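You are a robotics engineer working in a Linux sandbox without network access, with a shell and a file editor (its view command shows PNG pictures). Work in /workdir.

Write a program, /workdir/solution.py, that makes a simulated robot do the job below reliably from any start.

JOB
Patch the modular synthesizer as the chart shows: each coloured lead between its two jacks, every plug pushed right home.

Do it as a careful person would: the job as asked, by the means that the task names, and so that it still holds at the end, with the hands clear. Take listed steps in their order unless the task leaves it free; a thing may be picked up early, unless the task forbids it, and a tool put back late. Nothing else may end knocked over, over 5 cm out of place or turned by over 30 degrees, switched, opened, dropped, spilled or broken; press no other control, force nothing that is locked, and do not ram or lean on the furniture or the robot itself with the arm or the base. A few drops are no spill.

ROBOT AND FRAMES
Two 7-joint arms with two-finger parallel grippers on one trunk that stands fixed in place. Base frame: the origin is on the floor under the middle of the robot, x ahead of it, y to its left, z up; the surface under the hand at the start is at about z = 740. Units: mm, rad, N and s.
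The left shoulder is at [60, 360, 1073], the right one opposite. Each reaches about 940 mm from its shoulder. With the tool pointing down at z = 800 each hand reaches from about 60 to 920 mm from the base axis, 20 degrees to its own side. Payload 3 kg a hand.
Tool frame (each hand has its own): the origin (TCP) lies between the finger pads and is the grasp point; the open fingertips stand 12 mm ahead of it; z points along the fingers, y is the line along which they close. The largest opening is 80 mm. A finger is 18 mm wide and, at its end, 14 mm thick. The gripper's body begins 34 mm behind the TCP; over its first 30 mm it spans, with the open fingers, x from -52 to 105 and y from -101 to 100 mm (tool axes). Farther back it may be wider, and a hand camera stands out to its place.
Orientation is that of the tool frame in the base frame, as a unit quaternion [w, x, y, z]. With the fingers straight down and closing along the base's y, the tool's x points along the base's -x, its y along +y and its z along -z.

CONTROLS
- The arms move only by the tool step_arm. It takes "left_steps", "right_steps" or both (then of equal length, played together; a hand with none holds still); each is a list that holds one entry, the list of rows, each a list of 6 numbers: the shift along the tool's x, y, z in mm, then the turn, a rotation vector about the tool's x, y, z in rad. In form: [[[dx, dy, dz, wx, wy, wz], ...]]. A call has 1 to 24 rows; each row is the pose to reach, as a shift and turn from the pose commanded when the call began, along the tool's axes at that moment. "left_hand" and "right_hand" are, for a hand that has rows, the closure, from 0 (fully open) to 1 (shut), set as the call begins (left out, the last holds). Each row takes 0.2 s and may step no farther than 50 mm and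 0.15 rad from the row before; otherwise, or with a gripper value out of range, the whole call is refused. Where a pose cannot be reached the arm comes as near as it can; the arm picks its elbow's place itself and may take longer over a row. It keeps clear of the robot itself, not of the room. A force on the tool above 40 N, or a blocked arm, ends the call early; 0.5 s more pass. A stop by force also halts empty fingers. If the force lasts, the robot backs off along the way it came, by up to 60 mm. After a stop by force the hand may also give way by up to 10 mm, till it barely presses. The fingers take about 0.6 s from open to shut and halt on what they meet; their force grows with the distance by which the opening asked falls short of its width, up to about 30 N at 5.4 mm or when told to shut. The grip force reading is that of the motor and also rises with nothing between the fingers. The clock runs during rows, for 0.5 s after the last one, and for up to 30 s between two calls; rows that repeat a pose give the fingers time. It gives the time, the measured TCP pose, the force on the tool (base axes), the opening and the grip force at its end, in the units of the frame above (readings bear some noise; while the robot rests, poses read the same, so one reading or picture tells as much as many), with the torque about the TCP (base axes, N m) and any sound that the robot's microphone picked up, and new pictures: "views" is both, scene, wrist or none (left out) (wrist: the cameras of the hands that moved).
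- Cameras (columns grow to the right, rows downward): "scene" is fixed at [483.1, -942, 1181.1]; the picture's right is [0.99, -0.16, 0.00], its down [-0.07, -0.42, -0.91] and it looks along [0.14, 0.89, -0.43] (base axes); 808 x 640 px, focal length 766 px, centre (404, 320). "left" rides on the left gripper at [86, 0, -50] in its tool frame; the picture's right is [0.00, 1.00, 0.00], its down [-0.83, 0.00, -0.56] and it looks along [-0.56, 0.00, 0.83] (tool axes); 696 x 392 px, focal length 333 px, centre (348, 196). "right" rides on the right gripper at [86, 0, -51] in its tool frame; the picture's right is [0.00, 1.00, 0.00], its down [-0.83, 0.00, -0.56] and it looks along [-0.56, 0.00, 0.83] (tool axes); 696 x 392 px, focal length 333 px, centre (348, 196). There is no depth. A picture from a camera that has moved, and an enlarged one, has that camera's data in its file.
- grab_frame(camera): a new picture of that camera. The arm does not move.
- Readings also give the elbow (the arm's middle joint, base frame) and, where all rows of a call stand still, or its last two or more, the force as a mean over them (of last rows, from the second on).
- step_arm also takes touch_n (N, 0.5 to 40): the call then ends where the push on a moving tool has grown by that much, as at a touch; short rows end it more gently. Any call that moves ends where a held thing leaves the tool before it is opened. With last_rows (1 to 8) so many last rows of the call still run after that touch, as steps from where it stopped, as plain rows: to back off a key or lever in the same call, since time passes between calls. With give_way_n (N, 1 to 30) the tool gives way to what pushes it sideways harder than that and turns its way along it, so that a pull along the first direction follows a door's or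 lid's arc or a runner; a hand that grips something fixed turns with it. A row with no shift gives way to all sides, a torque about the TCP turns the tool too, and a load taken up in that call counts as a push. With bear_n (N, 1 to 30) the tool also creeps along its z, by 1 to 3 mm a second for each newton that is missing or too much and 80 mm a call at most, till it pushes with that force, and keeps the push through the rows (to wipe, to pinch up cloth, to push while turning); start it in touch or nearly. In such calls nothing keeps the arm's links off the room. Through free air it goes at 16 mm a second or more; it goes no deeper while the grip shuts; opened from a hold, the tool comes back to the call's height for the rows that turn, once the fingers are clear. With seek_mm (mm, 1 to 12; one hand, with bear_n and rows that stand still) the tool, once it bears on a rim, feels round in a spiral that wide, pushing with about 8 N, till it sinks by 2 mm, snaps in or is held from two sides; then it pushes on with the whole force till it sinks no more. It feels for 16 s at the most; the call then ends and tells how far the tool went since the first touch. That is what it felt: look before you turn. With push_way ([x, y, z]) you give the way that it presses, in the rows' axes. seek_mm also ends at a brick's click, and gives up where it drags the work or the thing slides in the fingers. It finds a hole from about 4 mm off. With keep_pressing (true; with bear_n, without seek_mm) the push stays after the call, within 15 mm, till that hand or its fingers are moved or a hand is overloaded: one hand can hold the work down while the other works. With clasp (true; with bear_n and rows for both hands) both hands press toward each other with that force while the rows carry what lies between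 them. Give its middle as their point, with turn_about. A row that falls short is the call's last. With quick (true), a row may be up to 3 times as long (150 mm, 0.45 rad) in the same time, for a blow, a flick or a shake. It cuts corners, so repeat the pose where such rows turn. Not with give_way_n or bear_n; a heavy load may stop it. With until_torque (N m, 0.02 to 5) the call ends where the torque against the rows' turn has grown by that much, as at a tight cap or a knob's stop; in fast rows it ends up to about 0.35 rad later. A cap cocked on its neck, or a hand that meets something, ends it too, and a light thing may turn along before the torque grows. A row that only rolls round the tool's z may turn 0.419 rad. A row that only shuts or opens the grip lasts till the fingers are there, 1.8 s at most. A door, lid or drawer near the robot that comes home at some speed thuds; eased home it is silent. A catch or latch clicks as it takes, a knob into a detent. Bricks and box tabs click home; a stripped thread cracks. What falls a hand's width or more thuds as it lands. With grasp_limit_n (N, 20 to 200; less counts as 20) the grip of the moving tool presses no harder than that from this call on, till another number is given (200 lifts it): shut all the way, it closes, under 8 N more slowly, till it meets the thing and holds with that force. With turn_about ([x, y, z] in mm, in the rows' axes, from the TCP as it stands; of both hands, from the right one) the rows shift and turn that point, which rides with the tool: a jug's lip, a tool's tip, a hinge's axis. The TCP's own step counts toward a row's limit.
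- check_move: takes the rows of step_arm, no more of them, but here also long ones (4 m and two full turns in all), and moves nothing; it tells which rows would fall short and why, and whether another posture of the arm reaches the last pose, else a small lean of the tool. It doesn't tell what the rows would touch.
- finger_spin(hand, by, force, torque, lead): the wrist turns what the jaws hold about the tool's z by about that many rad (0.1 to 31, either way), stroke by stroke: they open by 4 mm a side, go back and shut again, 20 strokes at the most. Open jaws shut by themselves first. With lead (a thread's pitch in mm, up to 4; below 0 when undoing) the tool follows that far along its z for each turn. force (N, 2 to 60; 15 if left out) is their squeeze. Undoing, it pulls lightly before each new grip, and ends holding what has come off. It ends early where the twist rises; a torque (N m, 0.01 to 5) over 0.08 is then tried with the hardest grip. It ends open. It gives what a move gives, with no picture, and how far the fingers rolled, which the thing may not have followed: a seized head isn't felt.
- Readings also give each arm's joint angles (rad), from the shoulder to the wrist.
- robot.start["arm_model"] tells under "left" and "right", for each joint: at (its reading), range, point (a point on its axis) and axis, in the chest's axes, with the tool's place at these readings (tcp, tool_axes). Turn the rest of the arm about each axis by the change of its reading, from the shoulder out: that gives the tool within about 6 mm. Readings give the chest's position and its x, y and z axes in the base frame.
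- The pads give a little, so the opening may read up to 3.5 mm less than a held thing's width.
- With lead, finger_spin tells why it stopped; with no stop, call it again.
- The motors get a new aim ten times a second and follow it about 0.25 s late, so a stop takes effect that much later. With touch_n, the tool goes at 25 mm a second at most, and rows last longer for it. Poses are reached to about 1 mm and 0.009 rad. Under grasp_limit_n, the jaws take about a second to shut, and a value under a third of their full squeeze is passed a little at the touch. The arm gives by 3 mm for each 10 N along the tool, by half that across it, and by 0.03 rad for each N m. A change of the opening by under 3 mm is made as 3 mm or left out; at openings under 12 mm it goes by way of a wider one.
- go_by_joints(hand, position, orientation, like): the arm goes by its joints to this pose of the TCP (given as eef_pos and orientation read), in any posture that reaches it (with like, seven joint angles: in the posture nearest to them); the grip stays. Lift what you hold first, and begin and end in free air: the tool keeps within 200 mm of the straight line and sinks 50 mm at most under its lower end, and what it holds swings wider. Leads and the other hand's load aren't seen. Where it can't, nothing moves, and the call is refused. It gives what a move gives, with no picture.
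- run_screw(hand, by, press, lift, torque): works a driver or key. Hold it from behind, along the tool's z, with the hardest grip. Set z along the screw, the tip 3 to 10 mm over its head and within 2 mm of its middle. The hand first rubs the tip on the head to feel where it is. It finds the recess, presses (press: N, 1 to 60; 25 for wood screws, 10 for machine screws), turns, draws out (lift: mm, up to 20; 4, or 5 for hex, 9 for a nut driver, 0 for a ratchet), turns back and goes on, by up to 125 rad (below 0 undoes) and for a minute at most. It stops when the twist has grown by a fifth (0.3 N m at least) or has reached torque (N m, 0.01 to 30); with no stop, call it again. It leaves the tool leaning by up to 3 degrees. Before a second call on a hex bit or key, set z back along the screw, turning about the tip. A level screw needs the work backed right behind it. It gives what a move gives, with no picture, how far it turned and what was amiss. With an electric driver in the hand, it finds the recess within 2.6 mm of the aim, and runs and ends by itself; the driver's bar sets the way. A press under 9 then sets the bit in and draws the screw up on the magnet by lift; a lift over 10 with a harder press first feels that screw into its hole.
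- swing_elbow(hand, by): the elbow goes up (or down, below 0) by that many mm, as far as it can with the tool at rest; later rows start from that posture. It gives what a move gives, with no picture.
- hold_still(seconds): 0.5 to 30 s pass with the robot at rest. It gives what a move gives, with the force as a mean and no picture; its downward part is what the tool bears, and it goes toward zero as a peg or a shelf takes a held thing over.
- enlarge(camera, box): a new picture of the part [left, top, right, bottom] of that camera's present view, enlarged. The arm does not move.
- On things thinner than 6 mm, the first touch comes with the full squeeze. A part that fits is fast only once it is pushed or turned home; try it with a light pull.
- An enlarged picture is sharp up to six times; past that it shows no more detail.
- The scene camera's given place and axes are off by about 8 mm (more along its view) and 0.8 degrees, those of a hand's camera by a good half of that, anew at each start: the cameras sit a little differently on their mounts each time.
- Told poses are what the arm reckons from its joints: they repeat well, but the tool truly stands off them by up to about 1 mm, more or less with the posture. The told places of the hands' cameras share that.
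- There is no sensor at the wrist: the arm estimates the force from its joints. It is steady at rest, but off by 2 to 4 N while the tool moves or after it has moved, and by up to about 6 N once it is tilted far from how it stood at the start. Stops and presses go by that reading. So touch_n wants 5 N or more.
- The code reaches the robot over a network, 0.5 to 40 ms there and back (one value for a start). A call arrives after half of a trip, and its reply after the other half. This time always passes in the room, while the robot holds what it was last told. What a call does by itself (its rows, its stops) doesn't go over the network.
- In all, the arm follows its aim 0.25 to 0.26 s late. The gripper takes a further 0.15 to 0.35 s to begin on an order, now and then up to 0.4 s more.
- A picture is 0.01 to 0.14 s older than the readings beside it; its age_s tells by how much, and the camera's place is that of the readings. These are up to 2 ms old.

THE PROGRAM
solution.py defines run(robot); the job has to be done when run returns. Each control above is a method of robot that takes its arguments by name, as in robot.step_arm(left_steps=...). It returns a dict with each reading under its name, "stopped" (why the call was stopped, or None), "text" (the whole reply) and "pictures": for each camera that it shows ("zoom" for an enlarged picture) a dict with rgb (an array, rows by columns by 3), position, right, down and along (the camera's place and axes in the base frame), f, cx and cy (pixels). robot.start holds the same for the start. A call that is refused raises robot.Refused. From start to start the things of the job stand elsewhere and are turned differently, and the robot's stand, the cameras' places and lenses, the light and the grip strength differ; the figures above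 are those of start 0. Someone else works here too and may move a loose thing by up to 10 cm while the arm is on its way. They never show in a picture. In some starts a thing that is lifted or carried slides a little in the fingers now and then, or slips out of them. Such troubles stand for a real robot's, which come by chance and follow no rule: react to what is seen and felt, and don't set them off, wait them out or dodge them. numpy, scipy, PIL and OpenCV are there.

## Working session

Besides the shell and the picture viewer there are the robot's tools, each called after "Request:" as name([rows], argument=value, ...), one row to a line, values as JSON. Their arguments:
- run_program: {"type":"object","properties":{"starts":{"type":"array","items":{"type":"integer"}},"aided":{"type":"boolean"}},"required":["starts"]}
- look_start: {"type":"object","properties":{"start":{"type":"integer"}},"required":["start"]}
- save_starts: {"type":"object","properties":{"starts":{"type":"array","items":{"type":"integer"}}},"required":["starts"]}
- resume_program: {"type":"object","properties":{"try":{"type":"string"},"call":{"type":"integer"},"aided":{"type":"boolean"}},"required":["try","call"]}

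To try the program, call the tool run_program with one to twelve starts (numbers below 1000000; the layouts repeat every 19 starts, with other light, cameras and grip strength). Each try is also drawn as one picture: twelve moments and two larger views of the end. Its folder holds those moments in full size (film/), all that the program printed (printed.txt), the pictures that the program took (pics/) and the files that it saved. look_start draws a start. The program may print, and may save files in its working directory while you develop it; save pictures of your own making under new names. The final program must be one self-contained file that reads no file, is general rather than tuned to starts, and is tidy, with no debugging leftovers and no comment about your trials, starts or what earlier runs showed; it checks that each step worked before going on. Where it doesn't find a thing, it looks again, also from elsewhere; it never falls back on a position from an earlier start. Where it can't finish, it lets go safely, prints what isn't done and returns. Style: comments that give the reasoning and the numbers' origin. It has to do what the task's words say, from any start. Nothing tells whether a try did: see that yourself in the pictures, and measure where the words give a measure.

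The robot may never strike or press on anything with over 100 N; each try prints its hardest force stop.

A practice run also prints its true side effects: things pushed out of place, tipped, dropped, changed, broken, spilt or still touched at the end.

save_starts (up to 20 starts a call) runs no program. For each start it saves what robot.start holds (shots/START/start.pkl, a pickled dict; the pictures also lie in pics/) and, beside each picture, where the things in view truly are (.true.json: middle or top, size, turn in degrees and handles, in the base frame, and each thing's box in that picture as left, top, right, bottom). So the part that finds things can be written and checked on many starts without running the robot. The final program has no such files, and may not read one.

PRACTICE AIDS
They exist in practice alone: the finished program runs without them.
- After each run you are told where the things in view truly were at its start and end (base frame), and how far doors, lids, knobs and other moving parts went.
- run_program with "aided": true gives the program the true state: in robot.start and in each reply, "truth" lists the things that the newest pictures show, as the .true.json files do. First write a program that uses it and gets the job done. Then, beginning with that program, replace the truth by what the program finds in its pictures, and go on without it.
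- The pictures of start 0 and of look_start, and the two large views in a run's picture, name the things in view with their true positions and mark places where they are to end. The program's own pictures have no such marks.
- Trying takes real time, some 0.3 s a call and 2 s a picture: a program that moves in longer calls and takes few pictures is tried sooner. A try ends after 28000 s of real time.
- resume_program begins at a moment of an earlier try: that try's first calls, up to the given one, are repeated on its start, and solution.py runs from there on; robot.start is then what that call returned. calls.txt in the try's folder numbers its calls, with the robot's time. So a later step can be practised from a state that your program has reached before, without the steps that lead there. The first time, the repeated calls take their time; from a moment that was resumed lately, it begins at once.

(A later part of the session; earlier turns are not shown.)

```bash
cd /workdir; cat src/a_head.py src/f_hands.py
```

```text
"""Patch the modular synthesizer as its chart shows.

A plug lies on the table but has to go in upright, between neighbours 34 mm away, and only a hand
that holds it from behind has room for that. So one hand (the giver) picks the plug up by its front
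end and holds it out, and the other (the inserter) takes it along its axis and pushes it home.

Lengths are in mm, forces in N and angles in degrees; places are in the base frame unless said.
"""
import contextlib
import itertools

import cv2
import numpy as np
from scipy.optimize import least_squares
from scipy.spatial import cKDTree
from scipy.spatial.transform import Rotation

# The synthesizer, from the middle of its front row of jacks: x to its back, y to its left.
# The jacks stand on a 34 mm grid in two rows 36 mm apart, each in a dark ring.
JACKS = {
    "SEQ CLOCK": (0, 187), "SEQ GATE": (0, 153), "SEQ PITCH": (36, 187),
    "OSC PITCH": (36, 119), "OSC SINE": (36, 85), "OSC RAMP": (0, 85),
    "ENV GATE": (0, 51), "ENV OUT": (36, 17), "LFO SINE": (0, -17), "LFO SQUARE": (36, -51),
    "FILTER IN": (36, -85), "FILTER CUTOFF": (0, -85), "FILTER OUT": (0, -119),
    "AMP LEVEL": (36, -153), "AMP OUT": (36, -187), "AMP IN": (0, -187),
}
JACK_XY = np.array(list(JACKS.values()), float)
RING_RADIUS = 6.2
CASE_X, CASE_Y, CASE_HEIGHT, KNOBS_X = (-24.0, 112.0), 218.0, 52.0, 95.0
TABLE_Z = 740.0  # from the task; the panel's measured height refines it
TABLE_FRONT = 345.0  # the table begins at this x at the latest

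# A plug, measured back from the front face of its body: pin ahead, then body, sleeve and cord.
PIN, BODY, SLEEVE = 14.0, 26.0, 10.0
BODY_RADIUS, CORD_RADIUS, CORD_LENGTH = 5.45, 2.0, 296.0
HUES = {"red": 0, "orange": 24, "yellow": 47, "green": 138, "blue": 222, "purple": 270}

HANDS = ("left", "right")
OTHER = {"left": "right", "right": "left"}
SIDE = {"left": 1.0, "right": -1.0}
UP = np.array([0.0, 0.0, 1.0])
DOWN = np.diag([-1.0, 1.0, -1.0])  # fingers down, camera toward the robot


class Trouble(Exception):
    """A step did not work; the caller looks again and tries anew."""


# ---------------------------------------------------------------------------- geometry

def unit(v):
    v = np.asarray(v, float)
    return v / np.maximum(np.linalg.norm(v, axis=-1, keepdims=True), 1e-9)


def turn(axis, degrees):
    return Rotation.from_euler(axis, degrees, degrees=True).as_matrix()


def from_rotvec(vector):
    return Rotation.from_rotvec(vector).as_matrix()


def to_rotvec(matrix):
    return Rotation.from_matrix(matrix).as_rotvec()


def heading(v):
    return np.degrees(np.arctan2(v[1], v[0]))


def level(degrees):
    """The level unit vector with this heading."""
    return turn("z", degrees)[:, 0]


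def wrap(degrees):
    return (degrees + 180.0) % 360.0 - 180.0


def at_height(point, z):
    return np.array([point[0], point[1], z], float)


def upright(yaw, lean=0.0):
    """Fingers down, turned by yaw; a lean of 34 makes the hand's camera look straight down."""
    return turn("z", yaw) @ turn("y", lean) @ DOWN


# ---------------------------------------------------------------------------- the arms

FINGERTIP = 12.0  # ahead of the TCP
HOME_FORCE = 18.0  # takes a plug that has snapped in to its stop; it slides in the pads at about 23


def hand_boxes(opening):
    """The gripper as boxes (low, high) in tool axes: fingers, their cranks, body, box, camera."""
    gap = opening / 2
    boxes = [((-9, gap, -12), (9, gap + 14, 12)), ((-11, gap + 4, -36), (11, gap + 28, -8))]
    boxes += [((low[0], -high[1], low[2]), (high[0], -low[1], high[2])) for low, high in boxes]
    boxes += [((-24, -101, -46), (24, 101, -34)), ((-33, -103, -110), (33, 103, -46)),
              ((-52, -22, -110), (-30, 22, -48)), ((68, -17, -70), (106, 17, -34))]
    return np.array(boxes, float)


UNDERSIDE = np.vstack([np.linspace((x, low[1], high[2]), (x, high[1], high[2]), 25)
                       for low, high in hand_boxes(40) for x in np.linspace(low[0], high[0], 5)])


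class Chain:
    """One arm's joints, from the robot's model of it."""

    def __init__(self, start, hand):
        model = start["arm_model"][hand]
        self.home, self.limits = np.array(model["at"]), np.transpose(model["range"])
        self.points = np.vstack([model["point"], model["tcp"]]) + start["chest position"]
        self.hinges, self.axes = unit(model["axis"]), np.transpose(model["tool_axes"])

    def tool(self, angles):
        place, turned = self.points[0], np.eye(3)
        turns = from_rotvec(self.hinges * (angles - self.home)[:, None])
        for own, link in zip(turns, np.diff(self.points, axis=0)):
            turned = turned @ own
            place = place + turned @ link
        return place, turned @ self.axes

    def elbow_up(self, place, axes):
        """Joint angles for a pose with the upper arm hardly rolled: the elbow is then up and in."""
        def misses(angles):
            tool = self.tool(angles)
            return [*(tool[0] - place), *300 * to_rotvec(tool[1] @ axes.T), 20 * (angles[2] - 0.25)]

        return least_squares(misses, self.home, bounds=self.limits).x


class Arms:
    """The robot's controls in terms of poses in the base frame."""

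    def __init__(self, robot):
        self.robot, self.state, self.heard = robot, dict(robot.start), []
        self.wall = 500.0  # the y of the wall on the left; taken as near till it has been seen
        self.strain = {}  # for a hand that presses, how far its aim lies beyond where it stands
        self.mount = {hand: np.zeros(6) for hand in HANDS}
        self.gain = {hand: np.ones(3) for hand in HANDS}
        self.lens = {hand: self.view(hand, robot.start["pictures"][hand]) for hand in HANDS}
        self.chain = {hand: Chain(robot.start, hand) for hand in HANDS}
        self.shoulder = {hand: self.chain[hand].points[0] for hand in HANDS}

    def call(self, control, **arguments):
        reply = getattr(self.robot, control)(**arguments)
        self.state.update(reply)
        self.heard += [line for line in reply["text"].splitlines() if line.startswith("heard")]
        return reply

    def count(self, sound):
        """How often this sound has been heard so far."""
        return sum(sound in line for line in self.heard)

    def pose(self, hand):
        w, x, y, z = self.state[hand + "_orientation"]
        place = np.array(self.state[hand + "_eef_pos"], float)
        return place, Rotation.from_quat([x, y, z, w]).as_matrix()

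    def force(self, hand):
        return np.array(self.state[hand + "_wrist_force"], float)

    def opening(self, hand):
        return self.state[hand + "_opening"]

    def view(self, hand, picture):
        solids = [(*self.pose(other), low - 1, high + 1) for other in HANDS
                  for low, high in hand_boxes(self.opening(other))[:7 if other == hand else 8]]
        return View(picture, hand, self.pose(hand), self.mount[hand], self.gain[hand], solids)

    def look(self, hand, at=None, width=None):
        """A picture of the hand's camera; with at, an enlarged one about width mm wide there."""
        if at is None:
            return self.view(hand, self.call("grab_frame", camera=hand)["pictures"][hand])
        lens = self.lens[hand]
        lens.remount(self.mount[hand])
        place, axes = self.pose(hand)
        point = lens.tool[0] + lens.tool[1] @ ((at - place) @ axes)
        depth = max((point - lens.place) @ lens.axes[:, 2], 1.0)
        return self.enlarge(hand, lens.project(point), width * lens.f / depth)

    def enlarge(self, hand, pixel, width):
        size = np.array(self.lens[hand].rgb.shape[1::-1])
        half = size * np.clip(width / size[0], 1 / 6, 0.95) / 2
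        middle = np.clip(pixel, half, size - half)
        box = [int(round(side)) for side in (*(middle - half), *(middle + half))]
        return self.view(hand, self.call("enlarge", camera=hand, box=box)["pictures"]["zoom"])

    def attitude(self, hand, place, axes):
        """An orientation as a tilt from straight down and a twist that the last joint can follow.

        That joint turns 164 degrees either way from where the camera points 45 degrees outward of
        the shoulder, so the twist is counted from there. Also returns how far off that it is.
        """
        sine = np.cross(-UP, axes[:, 2])
        tilt = unit(sine) * np.arctan2(np.linalg.norm(sine), -axes[2, 2])
        twist = heading(-(from_rotvec(tilt).T @ axes)[:, 0])
        middle = heading(place - 207 * axes[:, 2] - self.shoulder[hand]) - 45 * SIDE[hand]
        return tilt, middle + wrap(twist - middle), abs(wrap(twist - middle))

    def spare_reach(self, hand, place, axes):
        """How many mm the pose lies inside the hand's reach; below 0 if it can't be taken.

        From the arm's model: the wrist is 207 mm behind the TCP and 88 mm off the tool's axis, and
        the elbow lets it be 215 to 719 mm from the shoulder.
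        """
        to_flange = place - 207 * axes[:, 2] - self.shoulder[hand]
        outward = unit(to_flange - (to_flange @ axes[:, 2]) * axes[:, 2])
        span = np.linalg.norm(to_flange - 88 * outward)
        return min(712 - span, span - 250, 3 * (156 - self.attitude(hand, place, axes)[2]))

    def within_reach(self, hand, place, axes=None):
        """The place, drawn toward the shoulder as far as the hand needs; axes None keeps them."""
        place, axes = np.array(place, float), self.pose(hand)[1] if axes is None else axes
        while np.linalg.norm(place - 207 * axes[:, 2] - self.shoulder[hand]) > 760:
            place += 10 * unit(self.shoulder[hand] - place)
        return place

    def move(self, goals, speed=200.0, opening=None, **options):
        """Take hands along straight lines to goals, {hand: (place, axes)}; axes None keeps them.

        Returns whether the move was ended by the touch that the options asked for.
        """
        paths, rows = {}, 1.0
        self.relax(*goals)
        for hand, (place, axes) in goals.items():
            start, start_axes = self.pose(hand)
            tilt, twist, _ = self.attitude(hand, start, start_axes)
            end = self.attitude(hand, place, start_axes if axes is None else axes)
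            shift, swing, spin = place - start, end[0] - tilt, end[1] - twist
            if axes is None or abs(wrap(spin)) < 8:
                spin = wrap(spin)
            paths[hand] = (start, shift, tilt, swing, twist, spin)
            rows = max(rows, np.linalg.norm(shift) / (0.2 * speed),
                       np.hypot(np.linalg.norm(swing), np.radians(spin)) / 0.125)
        calls = int(np.ceil(rows / 21))
        count = int(np.ceil(rows / calls))
        # Easing in and out keeps a hanging lead from swinging, and the last picture sharp.
        shares = np.cumsum([0.3, 0.7] + [1.0] * (count - 2) + [0.7, 0.3] if count > 1 else [1.0])
        for part in range(calls):
            steps = {}
            for hand, (start, shift, tilt, swing, twist, spin) in paths.items():
                place, axes = self.pose(hand)
                steps[hand] = [
                    [*(start + s * shift - place) @ axes,
                     *to_rotvec(axes.T @ from_rotvec(tilt + s * swing) @ upright(twist + s * spin))]
                    for s in (part + shares / shares[-1]) / calls]
            if self.step(steps, opening, **options):
                return True
            # The forearm touches the wall with the elbow 90 mm from it. Up is also in.
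            if "left" in goals and self.state["left_elbow"][1] > max(self.wall - 150, 400):
                self.call("swing_elbow", hand="left", by=150)
        for hand, (place, _) in goals.items():
            if np.linalg.norm(self.pose(hand)[0] - place) > 15:
                raise Trouble(f"the {hand} hand fell short of its goal")
        return False

    def step(self, steps, opening=None, pressing=False, **options):
        """Play rows, {hand: rows}. Returns whether they were ended by a touch that was expected."""
        for hand, rows in steps.items():
            options[hand + "_steps"] = [np.array(rows, float).tolist()]
            if opening is not None:
                options[hand + "_hand"] = float(1 - opening / 80)
        stopped = self.call("step_arm", **options)["stopped"]
        # Hard on hard, a touch can peak at the force limit before it is felt.
        if stopped and not ("force on the tool" in stopped and (pressing or "touch_n" in options)):
            raise Trouble(f"a move was {stopped}")
        return bool(stopped)

    def go(self, hand, place, axes=None, **options):
        return self.move({hand: (np.array(place, float), axes)}, **options)

    def by_joints(self, hand, place, axes, angles):
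        """Go to a pose by the joints, in the posture nearest to angles. Returns whether it did."""
        x, y, z, w = Rotation.from_matrix(axes).as_quat()
        try:
            reply = self.call("go_by_joints", hand=hand, position=list(place),
                              orientation=[w, x, y, z], like=list(angles))
        except self.robot.Refused:
            log("NOTE refused")
            return False
        if reply["stopped"]:
            raise Trouble(f"a move was {reply['stopped']}")
        return True

    def unwind(self, hand, place, axes):
        """Go to a pose with the elbow up: a straight move that tilts the hand swings it outward."""
        self.relax(hand)
        start, goal = self.state[hand + "_joint angles"], self.chain[hand].elbow_up(place, axes)
        lowest = min(self.pose(hand)[0][2], place[2]) - 20
        if self.by_joints(hand, place, axes, goal):
            return
        # A long way round for the wrist may be refused whole, yet be taken in parts.
        for angles in np.linspace(start, goal, 4)[1:3]:
            between = self.chain[hand].tool(angles)
            if between[0][2] > lowest:
                self.by_joints(hand, *between, angles)
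        if not self.by_joints(hand, place, axes, goal):
            self.go(hand, place, axes, speed=150)

    def touch_down(self, hand, place):
        """Down to a place just above something hard, and slowly on; either part ends at a touch."""
        if not (self.go(hand, place + 2.5 * UP, speed=18, touch_n=6)
                or self.go(hand, place - 1.5 * UP, speed=4, touch_n=6)):
            self.strain[hand] = min(place[2] - 1.5 - self.pose(hand)[0][2], 0) * UP

    def grip(self, hand, opening):
        self.relax(hand)
        for _ in range(3):
            with contextlib.suppress(Trouble):  # a jolt as the pads meet something halts them
                self.step({hand: [np.zeros(6)] * 2}, opening)
                break
        return self.opening(hand)

    def press(self, hand, force, travel, unloaded):
        """Push straight down till the force has grown by that much from its unloaded reading.

        The push ends early if the hand sinks by more than travel, and stays till the hand is next
        moved. The arm gives about 1 mm to 2 N, but aslant, and the side force that comes of it
        would jam a plug; so each step also goes a little with the side force.
        """
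        start, axes = self.pose(hand)
        aim, snaps = start + self.strain.get(hand, 0), self.count("snap")
        for _ in range(25):
            load = self.force(hand) - unloaded
            missing = (force if self.count("snap") == snaps else HOME_FORCE) - load[2]
            if missing < 0 or start[2] - self.pose(hand)[0][2] > travel:
                break
            shift = np.append(0.2 * load[:2], -np.clip((14 - load[2]) / 3, 1.5, 3.5))
            self.strain.pop(hand, None)  # a stop by force takes the strain away
            if self.step({hand: [[*shift @ axes, 0, 0, 0]] * 2}, pressing=True):
                break
            aim += shift
            self.strain[hand] = aim - self.pose(hand)[0]

    def relax(self, *hands):
        for hand in set(hands) & set(self.strain):
            back = -self.strain.pop(hand) @ self.pose(hand)[1]
            self.step({hand: [[*share * back, 0, 0, 0] for share in (0.5, 1.0)]})
```

```bash
cd /workdir; cat dev/dbg.py dev/x6.py dev/x7.py dev/x8.py dev/x2.py; cat src/b_view.py
```

```text
# ============================================================================ development only
import pickle, time, traceback
np.set_printoptions(precision=1, suppress=True, linewidth=250, legacy="1.25")
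_count = itertools.count()
_view, _call, _run = Arms.view, Arms.call, run
_log = open("log.txt", "w")
def log(*a): print(*a, file=_log, flush=True)
def _dbg_view(self, hand, picture):
    v = _view(self, hand, picture)
    v.n = next(_count)
    p = dict(picture); p["rgb"] = cv2.imencode(".jpg", np.asarray(p["rgb"]), [cv2.IMWRITE_JPEG_QUALITY, 98, cv2.IMWRITE_JPEG_SAMPLING_FACTOR, cv2.IMWRITE_JPEG_SAMPLING_FACTOR_444])[1]
    who = [f.name for f in traceback.extract_stack()[:-1] if f.name not in ("look", "enlarge", "<listcomp>", "look_from")][-1]
    job = globals().get("_job")
    pickle.dump(dict(picture=p, hand=hand, tool=v.tool, mount=self.mount[hand], gain=self.gain[hand], solids=v.solids,
                     panel=job and job.panel and (job.panel.origin, job.panel.yaw), colour=job and job.colour,
                     truth=self.state.get("truth"), who=who, call=getattr(self, "calls", 0)), open(f"v{v.n:03d}.pkl", "wb"))
    log(f"    v{v.n:03d} {hand} {who} f={v.f:.0f}")
    return v
def _dbg_call(self, control, **kw):
    self.calls = getattr(self, "calls", 0) + 1
    r = _call(self, control, **kw)
    if control not in ("grab_frame", "enlarge"):
        who = [f.name for f in traceback.extract_stack()[:-1] if f.name not in ("go", "move", "step", "grip", "by_joints")][-1]
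        opts = {k: (round(v, 2) if isinstance(v, float) else v) for k, v in kw.items() if not k.endswith("_steps") and k not in ("push_way", "like", "position", "orientation")}
        heard = [l for l in r["text"].split("\n") if l.startswith("heard") or "since the first touch" in l]
        for h in HANDS:
            if h + "_steps" in kw or kw.get("hand") == h:
                log(f"    c{self.calls} t={r['time_s']} {who} {h[0].upper()} p={np.array(r[h+'_eef_pos'])} F={np.array(r[h+'_wrist_force'])} op={r[h+'_opening']}"
                    f" q={np.array(r[h+'_joint angles'])} ey={r[h+'_elbow'][1]:.0f} {opts or ''} {heard or ''} {(r['stopped'] or '')[:130]}")
    return r
Arms.view, Arms.call = _dbg_view, _dbg_call
def snap(tag=""):
    p = _job.arms.call("grab_frame", camera="scene")["pictures"]["scene"]
    cv2.imwrite(f"s{_job.arms.calls:04d}_{tag}.jpg", np.asarray(p["rgb"])[..., ::-1])
def _after(name):
    f = getattr(Job, name)
    def g(self, *a, **k):
        r = f(self, *a, **k); snap(name); return r
    g.__name__ = name; setattr(Job, name, g)
_advance = Job.advance
class _Stop(BaseException): pass
def _dbg_advance(self, colours):
    self.rounds = getattr(self, "rounds", 0) + 1
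    if self.rounds > MAX_ROUNDS: raise _Stop()
    pickle.dump(dict(panel=(self.panel.origin, self.panel.yaw), plan=self.plan, wall=self.arms.wall, chart=self.chart, seated=self.seated, tries=self.tries, freed=self.freed, mount=self.arms.mount, gain=self.arms.gain),
                open(f"state{self.arms.calls:04d}.pkl", "wb"))
    log(f"== round {self.rounds} after call {self.arms.calls}, real {time.time() - _t0:.0f} s, cpu {time.process_time():.0f} s, seated {sorted(self.seated)}")
    return _advance(self, colours)
Job.advance = _dbg_advance
_init = Job.__init__
def _dbg_init(self, robot):
    global _job
    _init(self, robot); _job = self
Job.__init__ = _dbg_init
MAX_ROUNDS = 99
def run(robot):
    global _t0
    _t0 = time.time()
    try:
        _run(robot)
    except _Stop:
        pass
    except BaseException:
        log(traceback.format_exc()); print("CRASH", traceback.format_exc()[-300:])
    log("END seated", sorted(_job.seated), f"real {time.time() - _t0:.0f} s")
    print("seated", len(_job.seated))
def _run(robot):
    st = pickle.load(open(STATE, "rb"))
    start0 = pickle.load(open(START, "rb"))
    class Wrap:
        def __init__(s): s.start = start0; s.Refused = robot.Refused
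        def __getattr__(s, n): return getattr(robot, n)
    job = Job(Wrap())
    job.arms.call("hold_still", seconds=0.5)
    for h in HANDS: job.arms.lens[h] = job.arms.look(h)
    job.panel = Panel(*st["panel"]); job.plan = st["plan"]; job.chart = st["chart"]; job.seated = st["seated"]; job.tries = st["tries"]
    job.freed = st["freed"]; job.arms.wall = st["wall"]; job.arms.mount = st["mount"]; job.arms.gain = st["gain"]
    if job.seated: job.scene = True
    job.patch()
MAX_ROUNDS = 4
for _n in ("insert", "rake", "drag_out"): _after(_n)
_run0 = _run
def _run(robot):
    """finds the saved state that belongs to the moment from which this try resumes"""
    global STATE, START
    import glob, re
    for f in glob.glob("/workdir/runs/02[4-9]_start*/log.txt") + glob.glob("/workdir/runs/03?_start*/log.txt"):
        d = f[:-8]
        if "PANEL" not in open(f).read(): continue
        t = None
        for l in open(f):
            m = re.match(r"    c\d+ t=([\d.]+) \w+ ([LR]) p=\[([^]]*)\]", l)
            if m: t, h, p = float(m[1]), {"L": "left", "R": "right"}[m[2]], np.array(m[3].split(), float)
            m = re.match(r"== round \d+ after call (\d+)", l)
            if m and abs(t - robot.start["time_s"]) < 6 and np.abs(p - robot.start[h + "_eef_pos"]).max() < 0.35:
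                STATE, START = f"{d}/state{int(m[1]):04d}.pkl", f"/workdir/shots/{int(d.split('start')[1]) % 19}/start.pkl"
    print(STATE)
    _run0(robot)
def _run(robot):
    global STATE, START
    STATE, START = "/workdir/runs/024_start48/state0247.pkl", "/workdir/shots/10/start.pkl"
    _run0(robot)
def _patch(self):
    arms, hand, colour, jack = self.arms, "left", "red", 5
    target = self.panel.jacks[jack]
    now = arms.pose(hand)[1]
    held = Plug(target + 4.8 * UP, -UP).seen_from(arms.pose(hand))
    view = arms.look(hand, target + 10 * UP, 80)
    pts = np.vstack([view.on_plane(np.argwhere(view.mask(c))[:, ::-1], target[2] + CORD_RADIUS) for c in HUES if c != colour]) - target
    near = pts[np.linalg.norm(pts[:, :2], axis=1) < 10]
    way = unit(at_height(near.mean(0), 0)); log("near", len(near), near.mean(0))
    for length in (15, 28):
        p = target + 1.5 * UP - now @ held.tip
        arms.go(hand, p, speed=30)
        arms.look(hand, target + 10 * UP, 110)
        arms.go(hand, p + length * way, speed=25, touch_n=7)
        arms.look(hand, target + 10 * UP, 110)
        arms.go(hand, p, speed=25)
        arms.look(hand, target + 10 * UP, 110)
        arms.go(hand, p + 1.5 * UP, speed=25)
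        arms.call("step_arm", **{hand + "_steps": [[[0.0] * 6] * 4]}, bear_n=12, seek_mm=4, push_way=(-UP @ now).tolist())
        arms.look(hand, target + 10 * UP, 110)
        arms.press(hand, 24, 8, arms.force(hand))
        if arms.count("snap"): break
    arms.grip(hand, 19)
    self.rise(hand, self.panel.z + 195)
Job.patch = _patch
for _n in ("insert",): _after(_n)
MAX_ROUNDS = 24


# ---------------------------------------------------------------------------- pictures

class View:
    """A picture of a hand's camera, with the camera's place corrected by its mounting error."""

    def __init__(self, picture, hand, tool, mount, gain, solids=()):
        self.rgb = np.asarray(picture["rgb"]).astype(np.float32) / np.float32(gain)
        self.f = picture["f"]
        self.centre = np.array([picture["cx"], picture["cy"]]) - 0.5  # in array indices
        self.told_place = np.array(picture["position"], float)
        self.told_axes = np.array([picture[k] for k in ("right", "down", "along")], float).T
        self.hand, self.tool, self.solids = hand, tool, solids
        self.remount(mount)
        self._colours = None

    def remount(self, mount):
        """mount: the camera's shift (mm) and turn (rad) from its told place, in tool axes."""
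        axes = self.tool[1]
        self.place = self.told_place + axes @ mount[:3]
        self.axes = from_rotvec(axes @ mount[3:]) @ self.told_axes

    def project(self, points):
        local = (np.asarray(points, float) - self.place) @ self.axes
        return self.centre + self.f * local[..., :2] / np.maximum(local[..., 2:], 1.0)

    def ray(self, pixels):
        local = (np.asarray(pixels, float) - self.centre) / self.f
        return np.concatenate([local, np.ones_like(local[..., :1])], -1) @ self.axes.T

    def on_plane(self, pixels, z):
        ray = self.ray(pixels)
        return self.place + ray * (z - self.place[2]) / np.minimum(ray[..., 2:], -1e-3)

    def inside(self, points, margin=0):
        pixels = self.project(points)
        return np.all((pixels >= margin) & (pixels < np.array(self.rgb.shape[1::-1]) - margin), -1)

    def shows(self, points):
        """Which points are in the picture and not behind one of the solids (the hands)."""
        shown = self.inside(points, 3)
        for place, axes, low, high in self.solids:
            eye = (self.place - place) @ axes
            way = (points - place) @ axes - eye
            way = np.where(np.abs(way) < 1e-6, 1e-6, way)
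            near, far = np.sort([(low - eye) / way, (high - eye) / way], axis=0)
            shown &= np.maximum(near.max(-1), 0.1) > np.minimum(far.min(-1), 1.0)
        return shown

    def sample(self, image, points, outside=0.0):
        """The values of an image of this view at the points' pixels."""
        pixels = np.clip(self.project(points), -9, 9999).astype(np.float32)
        rows = pixels if pixels.ndim == 3 else pixels.reshape(-1, 1, 2)
        values = cv2.remap(image, rows, None, cv2.INTER_LINEAR, borderValue=float(outside))
        return values.reshape(pixels.shape[:-1])

    def brightness(self):
        return np.log(self.rgb.mean(2) + 8.0)

    def mask(self, colour=None):
        """1 where the picture shows this lead colour (any of them if None), else 0."""
        if self._colours is None:
            rgb = cv2.GaussianBlur(self.rgb, (0, 0), 0.6)
            hue = cv2.cvtColor(rgb, cv2.COLOR_RGB2HSV)[..., 0]
            off = np.abs(wrap(hue[..., None] - np.float32(list(HUES.values()))))
            # Leads are 0.5 to 0.85 saturated; half of that marks their edge. The 12 keeps the
            # grain of dark parts from passing as colour.
            strength = np.ptp(rgb, axis=2) / (rgb.max(2) + 12.0)
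            needed = np.float32([0.42, 0.45, 0.42, 0.27, 0.33, 0.25])[off.argmin(2)]
            self._colours = np.where((strength > needed) & (off.min(2) < 25), off.argmin(2), -1)
        if colour is None:
            return np.float32(self._colours >= 0)
        return np.float32(self._colours == list(HUES).index(colour))


def white_balance(rgb):
    """Table and panel fill most of a picture from above, and they are nearly grey."""
    pixels = np.asarray(rgb, float).reshape(-1, 3)
    pixels = pixels[pixels.mean(1) >= np.median(pixels.mean(1))]
    return np.median(pixels / np.maximum(pixels.mean(1, keepdims=True), 1.0), axis=0)


def grid(x_range, y_range, z, step=1.0):
    x, y = np.meshgrid(np.arange(*x_range, step), np.arange(*y_range, step), indexing="ij")
    return np.stack([x, y, np.full_like(x, z, float)], -1)


def circle(count):
    angles = np.arange(count) * 2 * np.pi / count
    return np.stack([np.cos(angles), np.sin(angles), np.zeros(count)], -1)
```

```bash
cd /workdir; cat dev/tl.py; ls runs/034*; cat runs/034*/log.txt | cut -c1-200 | tail -50
```

```text
import pickle,glob,time,sys,os
src=''.join(open(f).read() for f in sorted(glob.glob('/workdir/src/[a-z]_*.py')))
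open('/workdir/dev/_all.py','w').write(src)
sys.path.insert(0,'/workdir/dev')
from _all import *
np.set_printoptions(precision=2, suppress=True, linewidth=170)
def old(s,n,gain=None,mount=np.zeros(6)):
    p=pickle.load(open(f'/workdir/runs/008_start{s}/p{n:03d}.pkl','rb'))
    v=View(p,p['cam'],p['pose_'+p['cam']],mount,white_balance(p['rgb']) if gain is None else gain); v.truth=p['truth']; return v
def load(run,n):
    d=pickle.load(open(f'/workdir/runs/{run}/v{n:03d}.pkl','rb')); p=d['picture']; p['rgb']=cv2.imdecode(p['rgb'],1)
    v=View(p,d['hand'],d['tool'],d['mount'],d['gain'],d['solids']); v.truth=d['truth']; v.who=d['who']; v.raw=p['rgb']; v.n=n; v.call=d['call']; return v
def show(ims,cols=2,scale=1.0,out='/workdir/dev/m0.png'):
    L=[]
    for im in ims:
        if isinstance(im,View):
            t=f'{getattr(im,"n","")} {getattr(im,"who","")} {im.hand}'; im=np.clip(getattr(im,'draw',im.rgb),0,255).astype(np.uint8).copy()
            im=cv2.resize(im,None,fx=scale,fy=scale,interpolation=cv2.INTER_AREA); cv2.putText(im,t,(4,14),0,.45,(255,255,0),1,cv2.LINE_AA)
        else: im=cv2.resize(np.clip(im,0,255).astype(np.uint8),None,fx=scale,fy=scale,interpolation=cv2.INTER_AREA)
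        L.append(im)
    h=max(i.shape[0] for i in L); w=max(i.shape[1] for i in L); M=np.zeros((h*(-(-len(L)//cols)),w*cols,3),np.uint8)
    for k,i in enumerate(L): M[k//cols*h:k//cols*h+i.shape[0],k%cols*w:k%cols*w+i.shape[1]]=i
    cv2.imwrite(out,M[...,::-1])
def mark(v,pts,col=(255,255,255),r=1):
    if not hasattr(v,'draw'): v.draw=np.clip(v.rgb,0,255).astype(np.uint8).copy()
    for u in v.project(np.array(pts).reshape(-1,3)):
        if np.abs(u).max()<5000: cv2.circle(v.draw,(int(round(u[0])),int(round(u[1]))),r,col,-1 if r<3 else 1)
def markplug(v,p):
    pts,nr=outline(v.place,p); s=v.shows(pts+nr); mark(v,pts[s]); mark(v,pts[~s],(255,0,255)); mark(v,[p.tip],(0,255,255),2)
import re
def rounds(run): return open(f'/workdir/runs/{run}/log.txt').read().split('== round')
def views_of(run,r,who): return [int(x) for x in re.findall(r'v(\d+) \w+ '+who,rounds(run)[r])]
calls.txt
film
film.png
log.txt
pics
printed.txt
solution.py
v000.pkl
v001.pkl
v002.pkl
v003.pkl
v004.pkl
v005.pkl
v006.pkl
v007.pkl
v008.pkl
v009.pkl
v010.pkl
v011.pkl
v012.pkl
    v000 left __init__ f=333
    v001 right __init__ f=333
    v002 left _run f=333
    v003 right _run f=333
    v004 left _patch f=800
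near 3826 [3.6 0.8 2. ]
    c5 t=499.1 _patch L p=[744.   84.  831.5] F=[-1.1  0.2  2.1] op=10.5 q=[ 0.   0.9  0.5  1.5 -0.6  0.7 -2.4] ey=318   
    v005 left _patch f=646
    c7 t=500.7 _patch L p=[757.1  86.8 831. ] F=[-2.2  0.3  2.1] op=10.5 q=[ 0.   0.9  0.5  1.4 -0.6  0.8 -2.4] ey=316 {'touch_n': 7}  
    v006 left _patch f=677
    c9 t=502.3 _patch L p=[743.3  84.6 832. ] F=[0.  2.3 0.8] op=10.5 q=[ 0.   0.9  0.5  1.5 -0.6  0.7 -2.4] ey=318   
    v007 left _patch f=646
    c11 t=503.1 _patch L p=[743.2  83.5 832.9] F=[0.3 2.5 0.4] op=10.5 q=[ 0.   0.9  0.5  1.5 -0.6  0.7 -2.4] ey=318   
    c12 t=510.1 _patch L p=[741.5  84.5 821.5] F=[ 1.2  0.3 -0.5] op=10.5 q=[ 0.   0.9  0.5  1.5 -0.6  0.7 -2.4] ey=319 {'bear_n': 12, 'seek_mm': 4} ['the left tool went since the first touch: [-2.5, 
    v008 left _patch f=583
    c14 t=511.1 press L p=[741.6  84.3 821.5] F=[-2.4  2.2  6.6] op=10.5 q=[ 0.   0.9  0.5  1.5 -0.6  0.7 -2.4] ey=319   
    c15 t=512.0 press L p=[741.5  84.4 821.5] F=[-1.6  0.9  9.5] op=10.5 q=[ 0.   0.9  0.5  1.5 -0.6  0.7 -2.4] ey=320   
    c16 t=513.0 press L p=[741.6  84.4 821.5] F=[-2.2  1.1 11.1] op=10.5 q=[ 0.   0.9  0.5  1.5 -0.6  0.7 -2.4] ey=320   
    c17 t=513.9 press L p=[741.5  84.4 821. ] F=[-0.3  1.1 13.3] op=10.5 q=[ 0.   0.9  0.5  1.5 -0.6  0.7 -2.4] ey=320   
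    c18 t=514.8 press L p=[741.3  84.2 820.9] F=[ 2.2  0.7 15.3] op=10.5 q=[ 0.   0.9  0.5  1.5 -0.6  0.7 -2.4] ey=320   
    c19 t=515.7 press L p=[741.4  84.2 819.9] F=[-0.4  1.8 15.9] op=10.5 q=[ 0.   0.9  0.5  1.5 -0.6  0.7 -2.4] ey=320   
    c20 t=516.7 press L p=[741.2  84.2 819.8] F=[ 0.8  1.6 18.6] op=10.2 q=[ 0.   0.9  0.5  1.5 -0.6  0.7 -2.4] ey=320   
    c21 t=517.6 press L p=[741.2  84.2 819.7] F=[ 0.4  0.4 20. ] op=10.2 q=[ 0.   0.9  0.5  1.5 -0.6  0.7 -2.4] ey=320   
    c22 t=518.5 press L p=[741.2  84.1 819.2] F=[-0.7  0.7 23.1] op=10.5 q=[ 0.   0.9  0.5  1.5 -0.6  0.7 -2.4] ey=320   
    c23 t=519.5 press L p=[741.2  84.  819. ] F=[-1.8  1.1 25.3] op=10.5 q=[ 0.   0.9  0.5  1.5 -0.6  0.7 -2.4] ey=320   
    c24 t=520.4 relax L p=[741.3  83.8 819.1] F=[0.2 0.9 0.4] op=10.5 q=[ 0.   0.9  0.5  1.5 -0.6  0.7 -2.4] ey=319   
    c25 t=521.9 _patch L p=[743.2  83.9 831.4] F=[-1.5  1.6  1.5] op=10.5 q=[ 0.   0.9  0.5  1.5 -0.6  0.7 -2.4] ey=320   
    v009 left _patch f=643
    c27 t=524.1 _patch L p=[770.3  90.4 831.5] F=[-2.6  1.9  2.2] op=10.5 q=[ 0.   0.9  0.5  1.4 -0.6  0.8 -2.5] ey=317 {'touch_n': 7}  
    v010 left _patch f=718
    c29 t=526.3 _patch L p=[742.8  83.3 831.8] F=[-0.5  1.9 -0.5] op=10.5 q=[ 0.   0.9  0.5  1.5 -0.6  0.7 -2.4] ey=320   
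    v011 left _patch f=644
    c31 t=527.1 _patch L p=[743.   84.1 832.8] F=[-0.7  1.9 -0.6] op=10.5 q=[ 0.   0.9  0.5  1.5 -0.6  0.7 -2.4] ey=320   
    c32 t=536.4 _patch L p=[740.9  82.7 820.5] F=[-1.   1.8  2.6] op=10.5 q=[ 0.   0.9  0.4  1.5 -0.6  0.7 -2.4] ey=316 {'bear_n': 12, 'seek_mm': 4} ['the left tool went since the first touch: [-2.0, 
    v012 left _patch f=576
    c34 t=537.4 press L p=[740.9  82.7 820.5] F=[-3.1  3.1  8.7] op=10.5 q=[ 0.   0.9  0.4  1.5 -0.6  0.7 -2.4] ey=316   
    c35 t=538.3 press L p=[741.2  82.7 820.5] F=[-3.4  3.6 11.8] op=10.5 q=[ 0.   0.9  0.4  1.5 -0.6  0.7 -2.4] ey=316   
    c36 t=539.3 press L p=[741.2  82.7 820.3] F=[-3.   3.8 14.6] op=10.5 q=[ 0.   0.9  0.4  1.5 -0.6  0.7 -2.4] ey=316   
    c37 t=540.2 press L p=[741.5  82.8 820.3] F=[-3.5  2.7 15.3] op=10.5 q=[ 0.   0.9  0.4  1.5 -0.6  0.7 -2.4] ey=316   
    c38 t=541.1 press L p=[741.3  82.8 820.2] F=[-2.4  2.4 17.4] op=10.5 q=[ 0.   0.9  0.4  1.5 -0.6  0.7 -2.4] ey=316   
    c39 t=542.0 press L p=[741.2  83.  819.6] F=[-3.4  2.8 20.4] op=10.5 q=[ 0.   0.9  0.4  1.5 -0.6  0.7 -2.4] ey=316   
    c40 t=543.0 press L p=[741.   83.1 819.2] F=[-1.6  2.2 21.7] op=10.5 q=[ 0.   0.9  0.4  1.5 -0.6  0.7 -2.4] ey=316   
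    c41 t=543.9 press L p=[741.1  83.  818.8] F=[-1.6  2.4 23.5] op=10.5 q=[ 0.   0.9  0.4  1.5 -0.6  0.7 -2.4] ey=316   
    c42 t=544.9 press L p=[741.1  82.9 818.6] F=[-2.4  2.7 25.6] op=10.5 q=[ 0.   0.9  0.4  1.5 -0.6  0.7 -2.4] ey=316   
    c43 t=545.8 press L p=[741.1  82.8 818.4] F=[-3.3  3.2 27. ] op=10.5 q=[ 0.   0.9  0.4  1.5 -0.6  0.7 -2.4] ey=316   
    c44 t=546.7 relax L p=[741.3  82.7 818.7] F=[-0.5  2.2  2.1] op=10.5 q=[ 0.   0.9  0.4  1.5 -0.6  0.7 -2.4] ey=315   
    c45 t=547.9 _patch L p=[741.3  82.9 818.8] F=[-0.3  2.6  2.1] op=19.2 q=[ 0.   0.9  0.4  1.5 -0.6  0.7 -2.4] ey=316 {'left_hand': 0.76}  
    c46 t=549.4 rise L p=[741.7  82.4 862.8] F=[-1.9  1.2  2.1] op=19.5 q=[ 0.   0.8  0.5  1.5 -0.6  0.8 -2.4] ey=320   
    c47 t=551.3 rise L p=[741.1  82.9 987.9] F=[-2.7  1.7  1. ] op=19.5 q=[-0.   0.6  0.6  1.5 -0.5  1.  -2.5] ey=326   
END seated [1, 6, 12, 15] real 283 s
```

View /workdir/dev/m0.png

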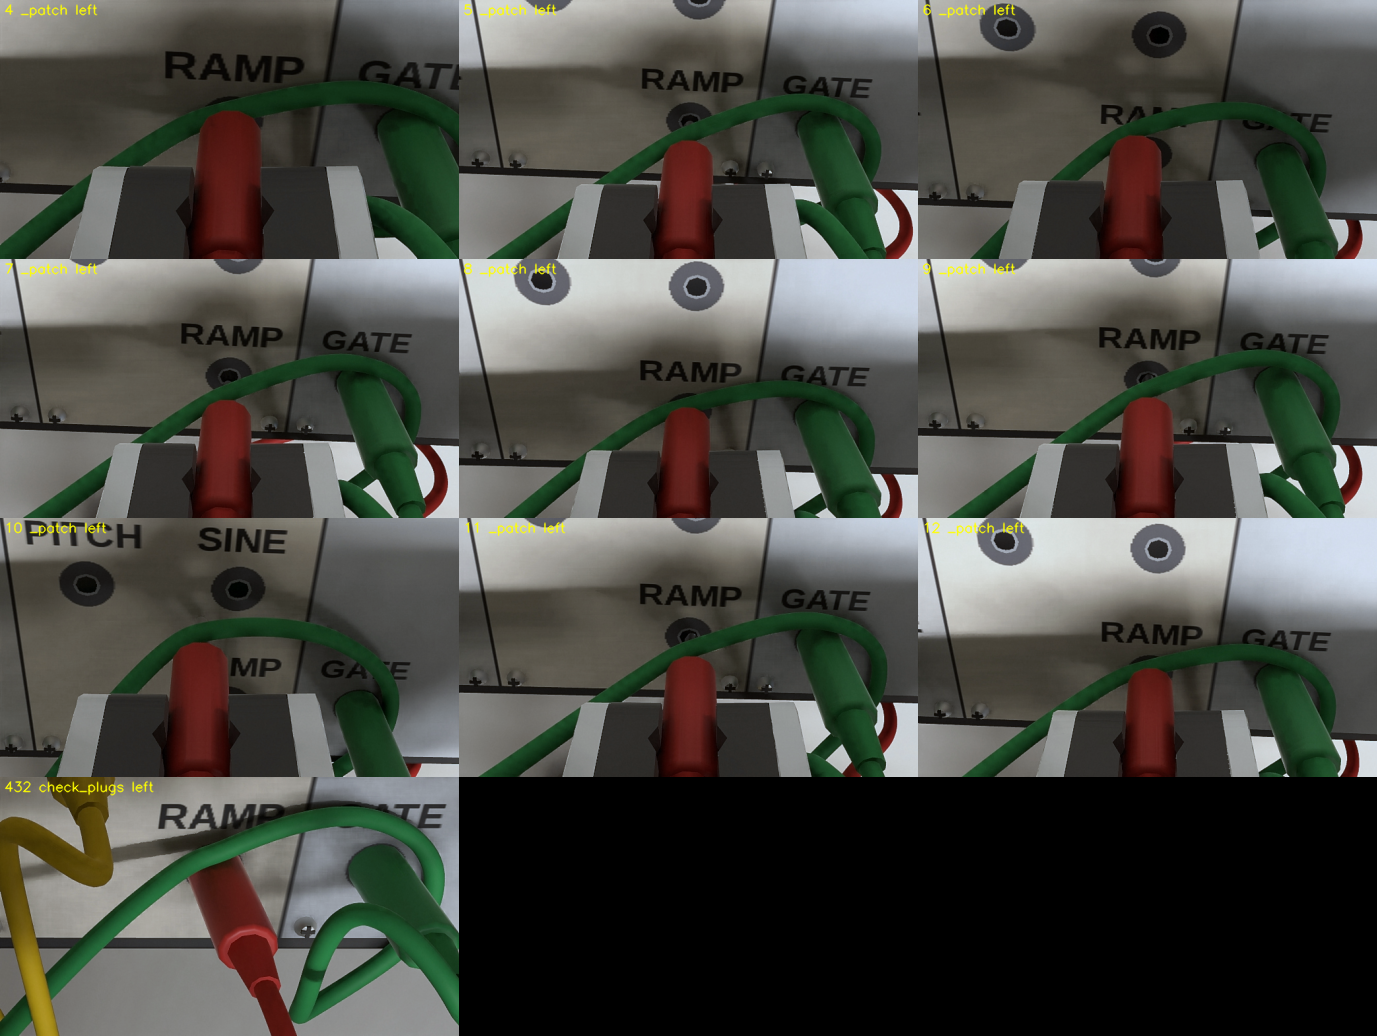

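```bash
cd /workdir; grep -n "check 5 \|NOTE home\|NOTE pressed\|== round" runs/024_start48/log.txt | cut -c1-140 | head -90
```

```text
33:== round 1 after call 22, real 49 s, cpu 9 s, seated []
104:NOTE pressed True
107:== round 2 after call 90, real 345 s, cpu 18 s, seated [1]
161:NOTE pressed True
164:== round 3 after call 140, real 591 s, cpu 23 s, seated [1, 6]
225:NOTE pressed True
228:== round 4 after call 197, real 834 s, cpu 35 s, seated [1, 6, 15]
282:NOTE pressed True
285:== round 5 after call 247, real 1045 s, cpu 40 s, seated [1, 6, 12, 15]
343:NOTE pressed False
361:NOTE home ['heard: snap']
371:    check 5 red 0.96 [ 0.1 -0.2  4.1] 1.0
399:NOTE home ['heard: snap']
402:== round 6 after call 349, real 1487 s, cpu 50 s, seated [1, 5, 6, 12, 15]
455:NOTE pressed True
458:== round 7 after call 398, real 1718 s, cpu 56 s, seated [1, 5, 6, 10, 12, 15]
484:== round 8 after call 420, real 1802 s, cpu 59 s, seated [1, 5, 6, 10, 12, 15]
541:NOTE pressed True
544:== round 9 after call 474, real 2070 s, cpu 65 s, seated [1, 5, 6, 10, 12, 13, 15]
599:NOTE pressed True
602:== round 10 after call 525, real 2347 s, cpu 70 s, seated [1, 5, 6, 7, 10, 12, 13, 15]
627:== round 11 after call 547, real 2437 s, cpu 73 s, seated [1, 5, 6, 7, 10, 12, 13, 15]
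683:NOTE pressed True
686:== round 12 after call 600, real 2714 s, cpu 80 s, seated [1, 5, 6, 7, 10, 11, 12, 13, 15]
742:NOTE pressed True
745:== round 13 after call 652, real 2992 s, cpu 87 s, seated [1, 5, 6, 7, 8, 10, 11, 12, 13, 15]
799:NOTE pressed True
802:== round 14 after call 703, real 3215 s, cpu 94 s, seated [1, 2, 5, 6, 7, 8, 10, 11, 12, 13, 15]
856:NOTE pressed True
866:    check 5 red 1.0 [-0.1  0.3  3. ] 1.0
921:NOTE home ['heard: snap']
931:    check 5 red 1.0 [ 0.  -0.1  3.7] 1.0
983:NOTE home ['heard: snap']
993:    check 5 red 1.0 [ 0.  -0.1  3.7] 1.0
1045:NOTE home ['heard: snap']
1055:    check 5 red 1.0 [ 0.1 -0.3  4.2] 1.0
1108:NOTE home ['heard: snap']
1118:    check 5 red 1.0 [ 0.1 -0.2  3.5] 1.0
1172:NOTE home ['heard: snap']
1182:    check 5 red 1.0 [ 0.  -0.1  3.5] 1.0
1234:NOTE home ['heard: snap']
1244:    check 5 red 1.0 [ 0.  -0.   3.8] 1.0
1297:NOTE home ['heard: snap']
1307:    check 5 red 1.0 [ 0.1 -0.2  3.9] 1.0
1359:NOTE home ['heard: snap']
1369:    check 5 red 1.0 [ 0.1 -0.2  3.9] 1.0
1421:NOTE home ['heard: snap']
1431:    check 5 red 1.0 [-0.   0.1  4.1] 1.0
1486:NOTE home ['heard: snap']
1496:    check 5 red 0.94 [ 0.3 -0.8  4.8] 1.0
1553:NOTE home ['heard: snap']
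1563:    check 5 red 0.98 [ 0.1 -0.2  4.4] 1.0
1616:NOTE home ['heard: snap']
1626:    check 5 red 1.0 [ 0.  -0.1  3.9] 1.0
1679:NOTE home ['heard: snap']
1689:    check 5 red 1.0 [ 0.1 -0.2  3.8] 1.0
1742:NOTE home ['heard: snap']
1752:    check 5 red 1.0 [ 0.  -0.1  3.2] 1.0
1806:NOTE home ['heard: snap']
1816:    check 5 red 1.0 [-0.   0.   3.6] 1.0
1869:NOTE home ['heard: snap']
1879:    check 5 red 0.74 [-0.   0.  -0.7] 1.0
```

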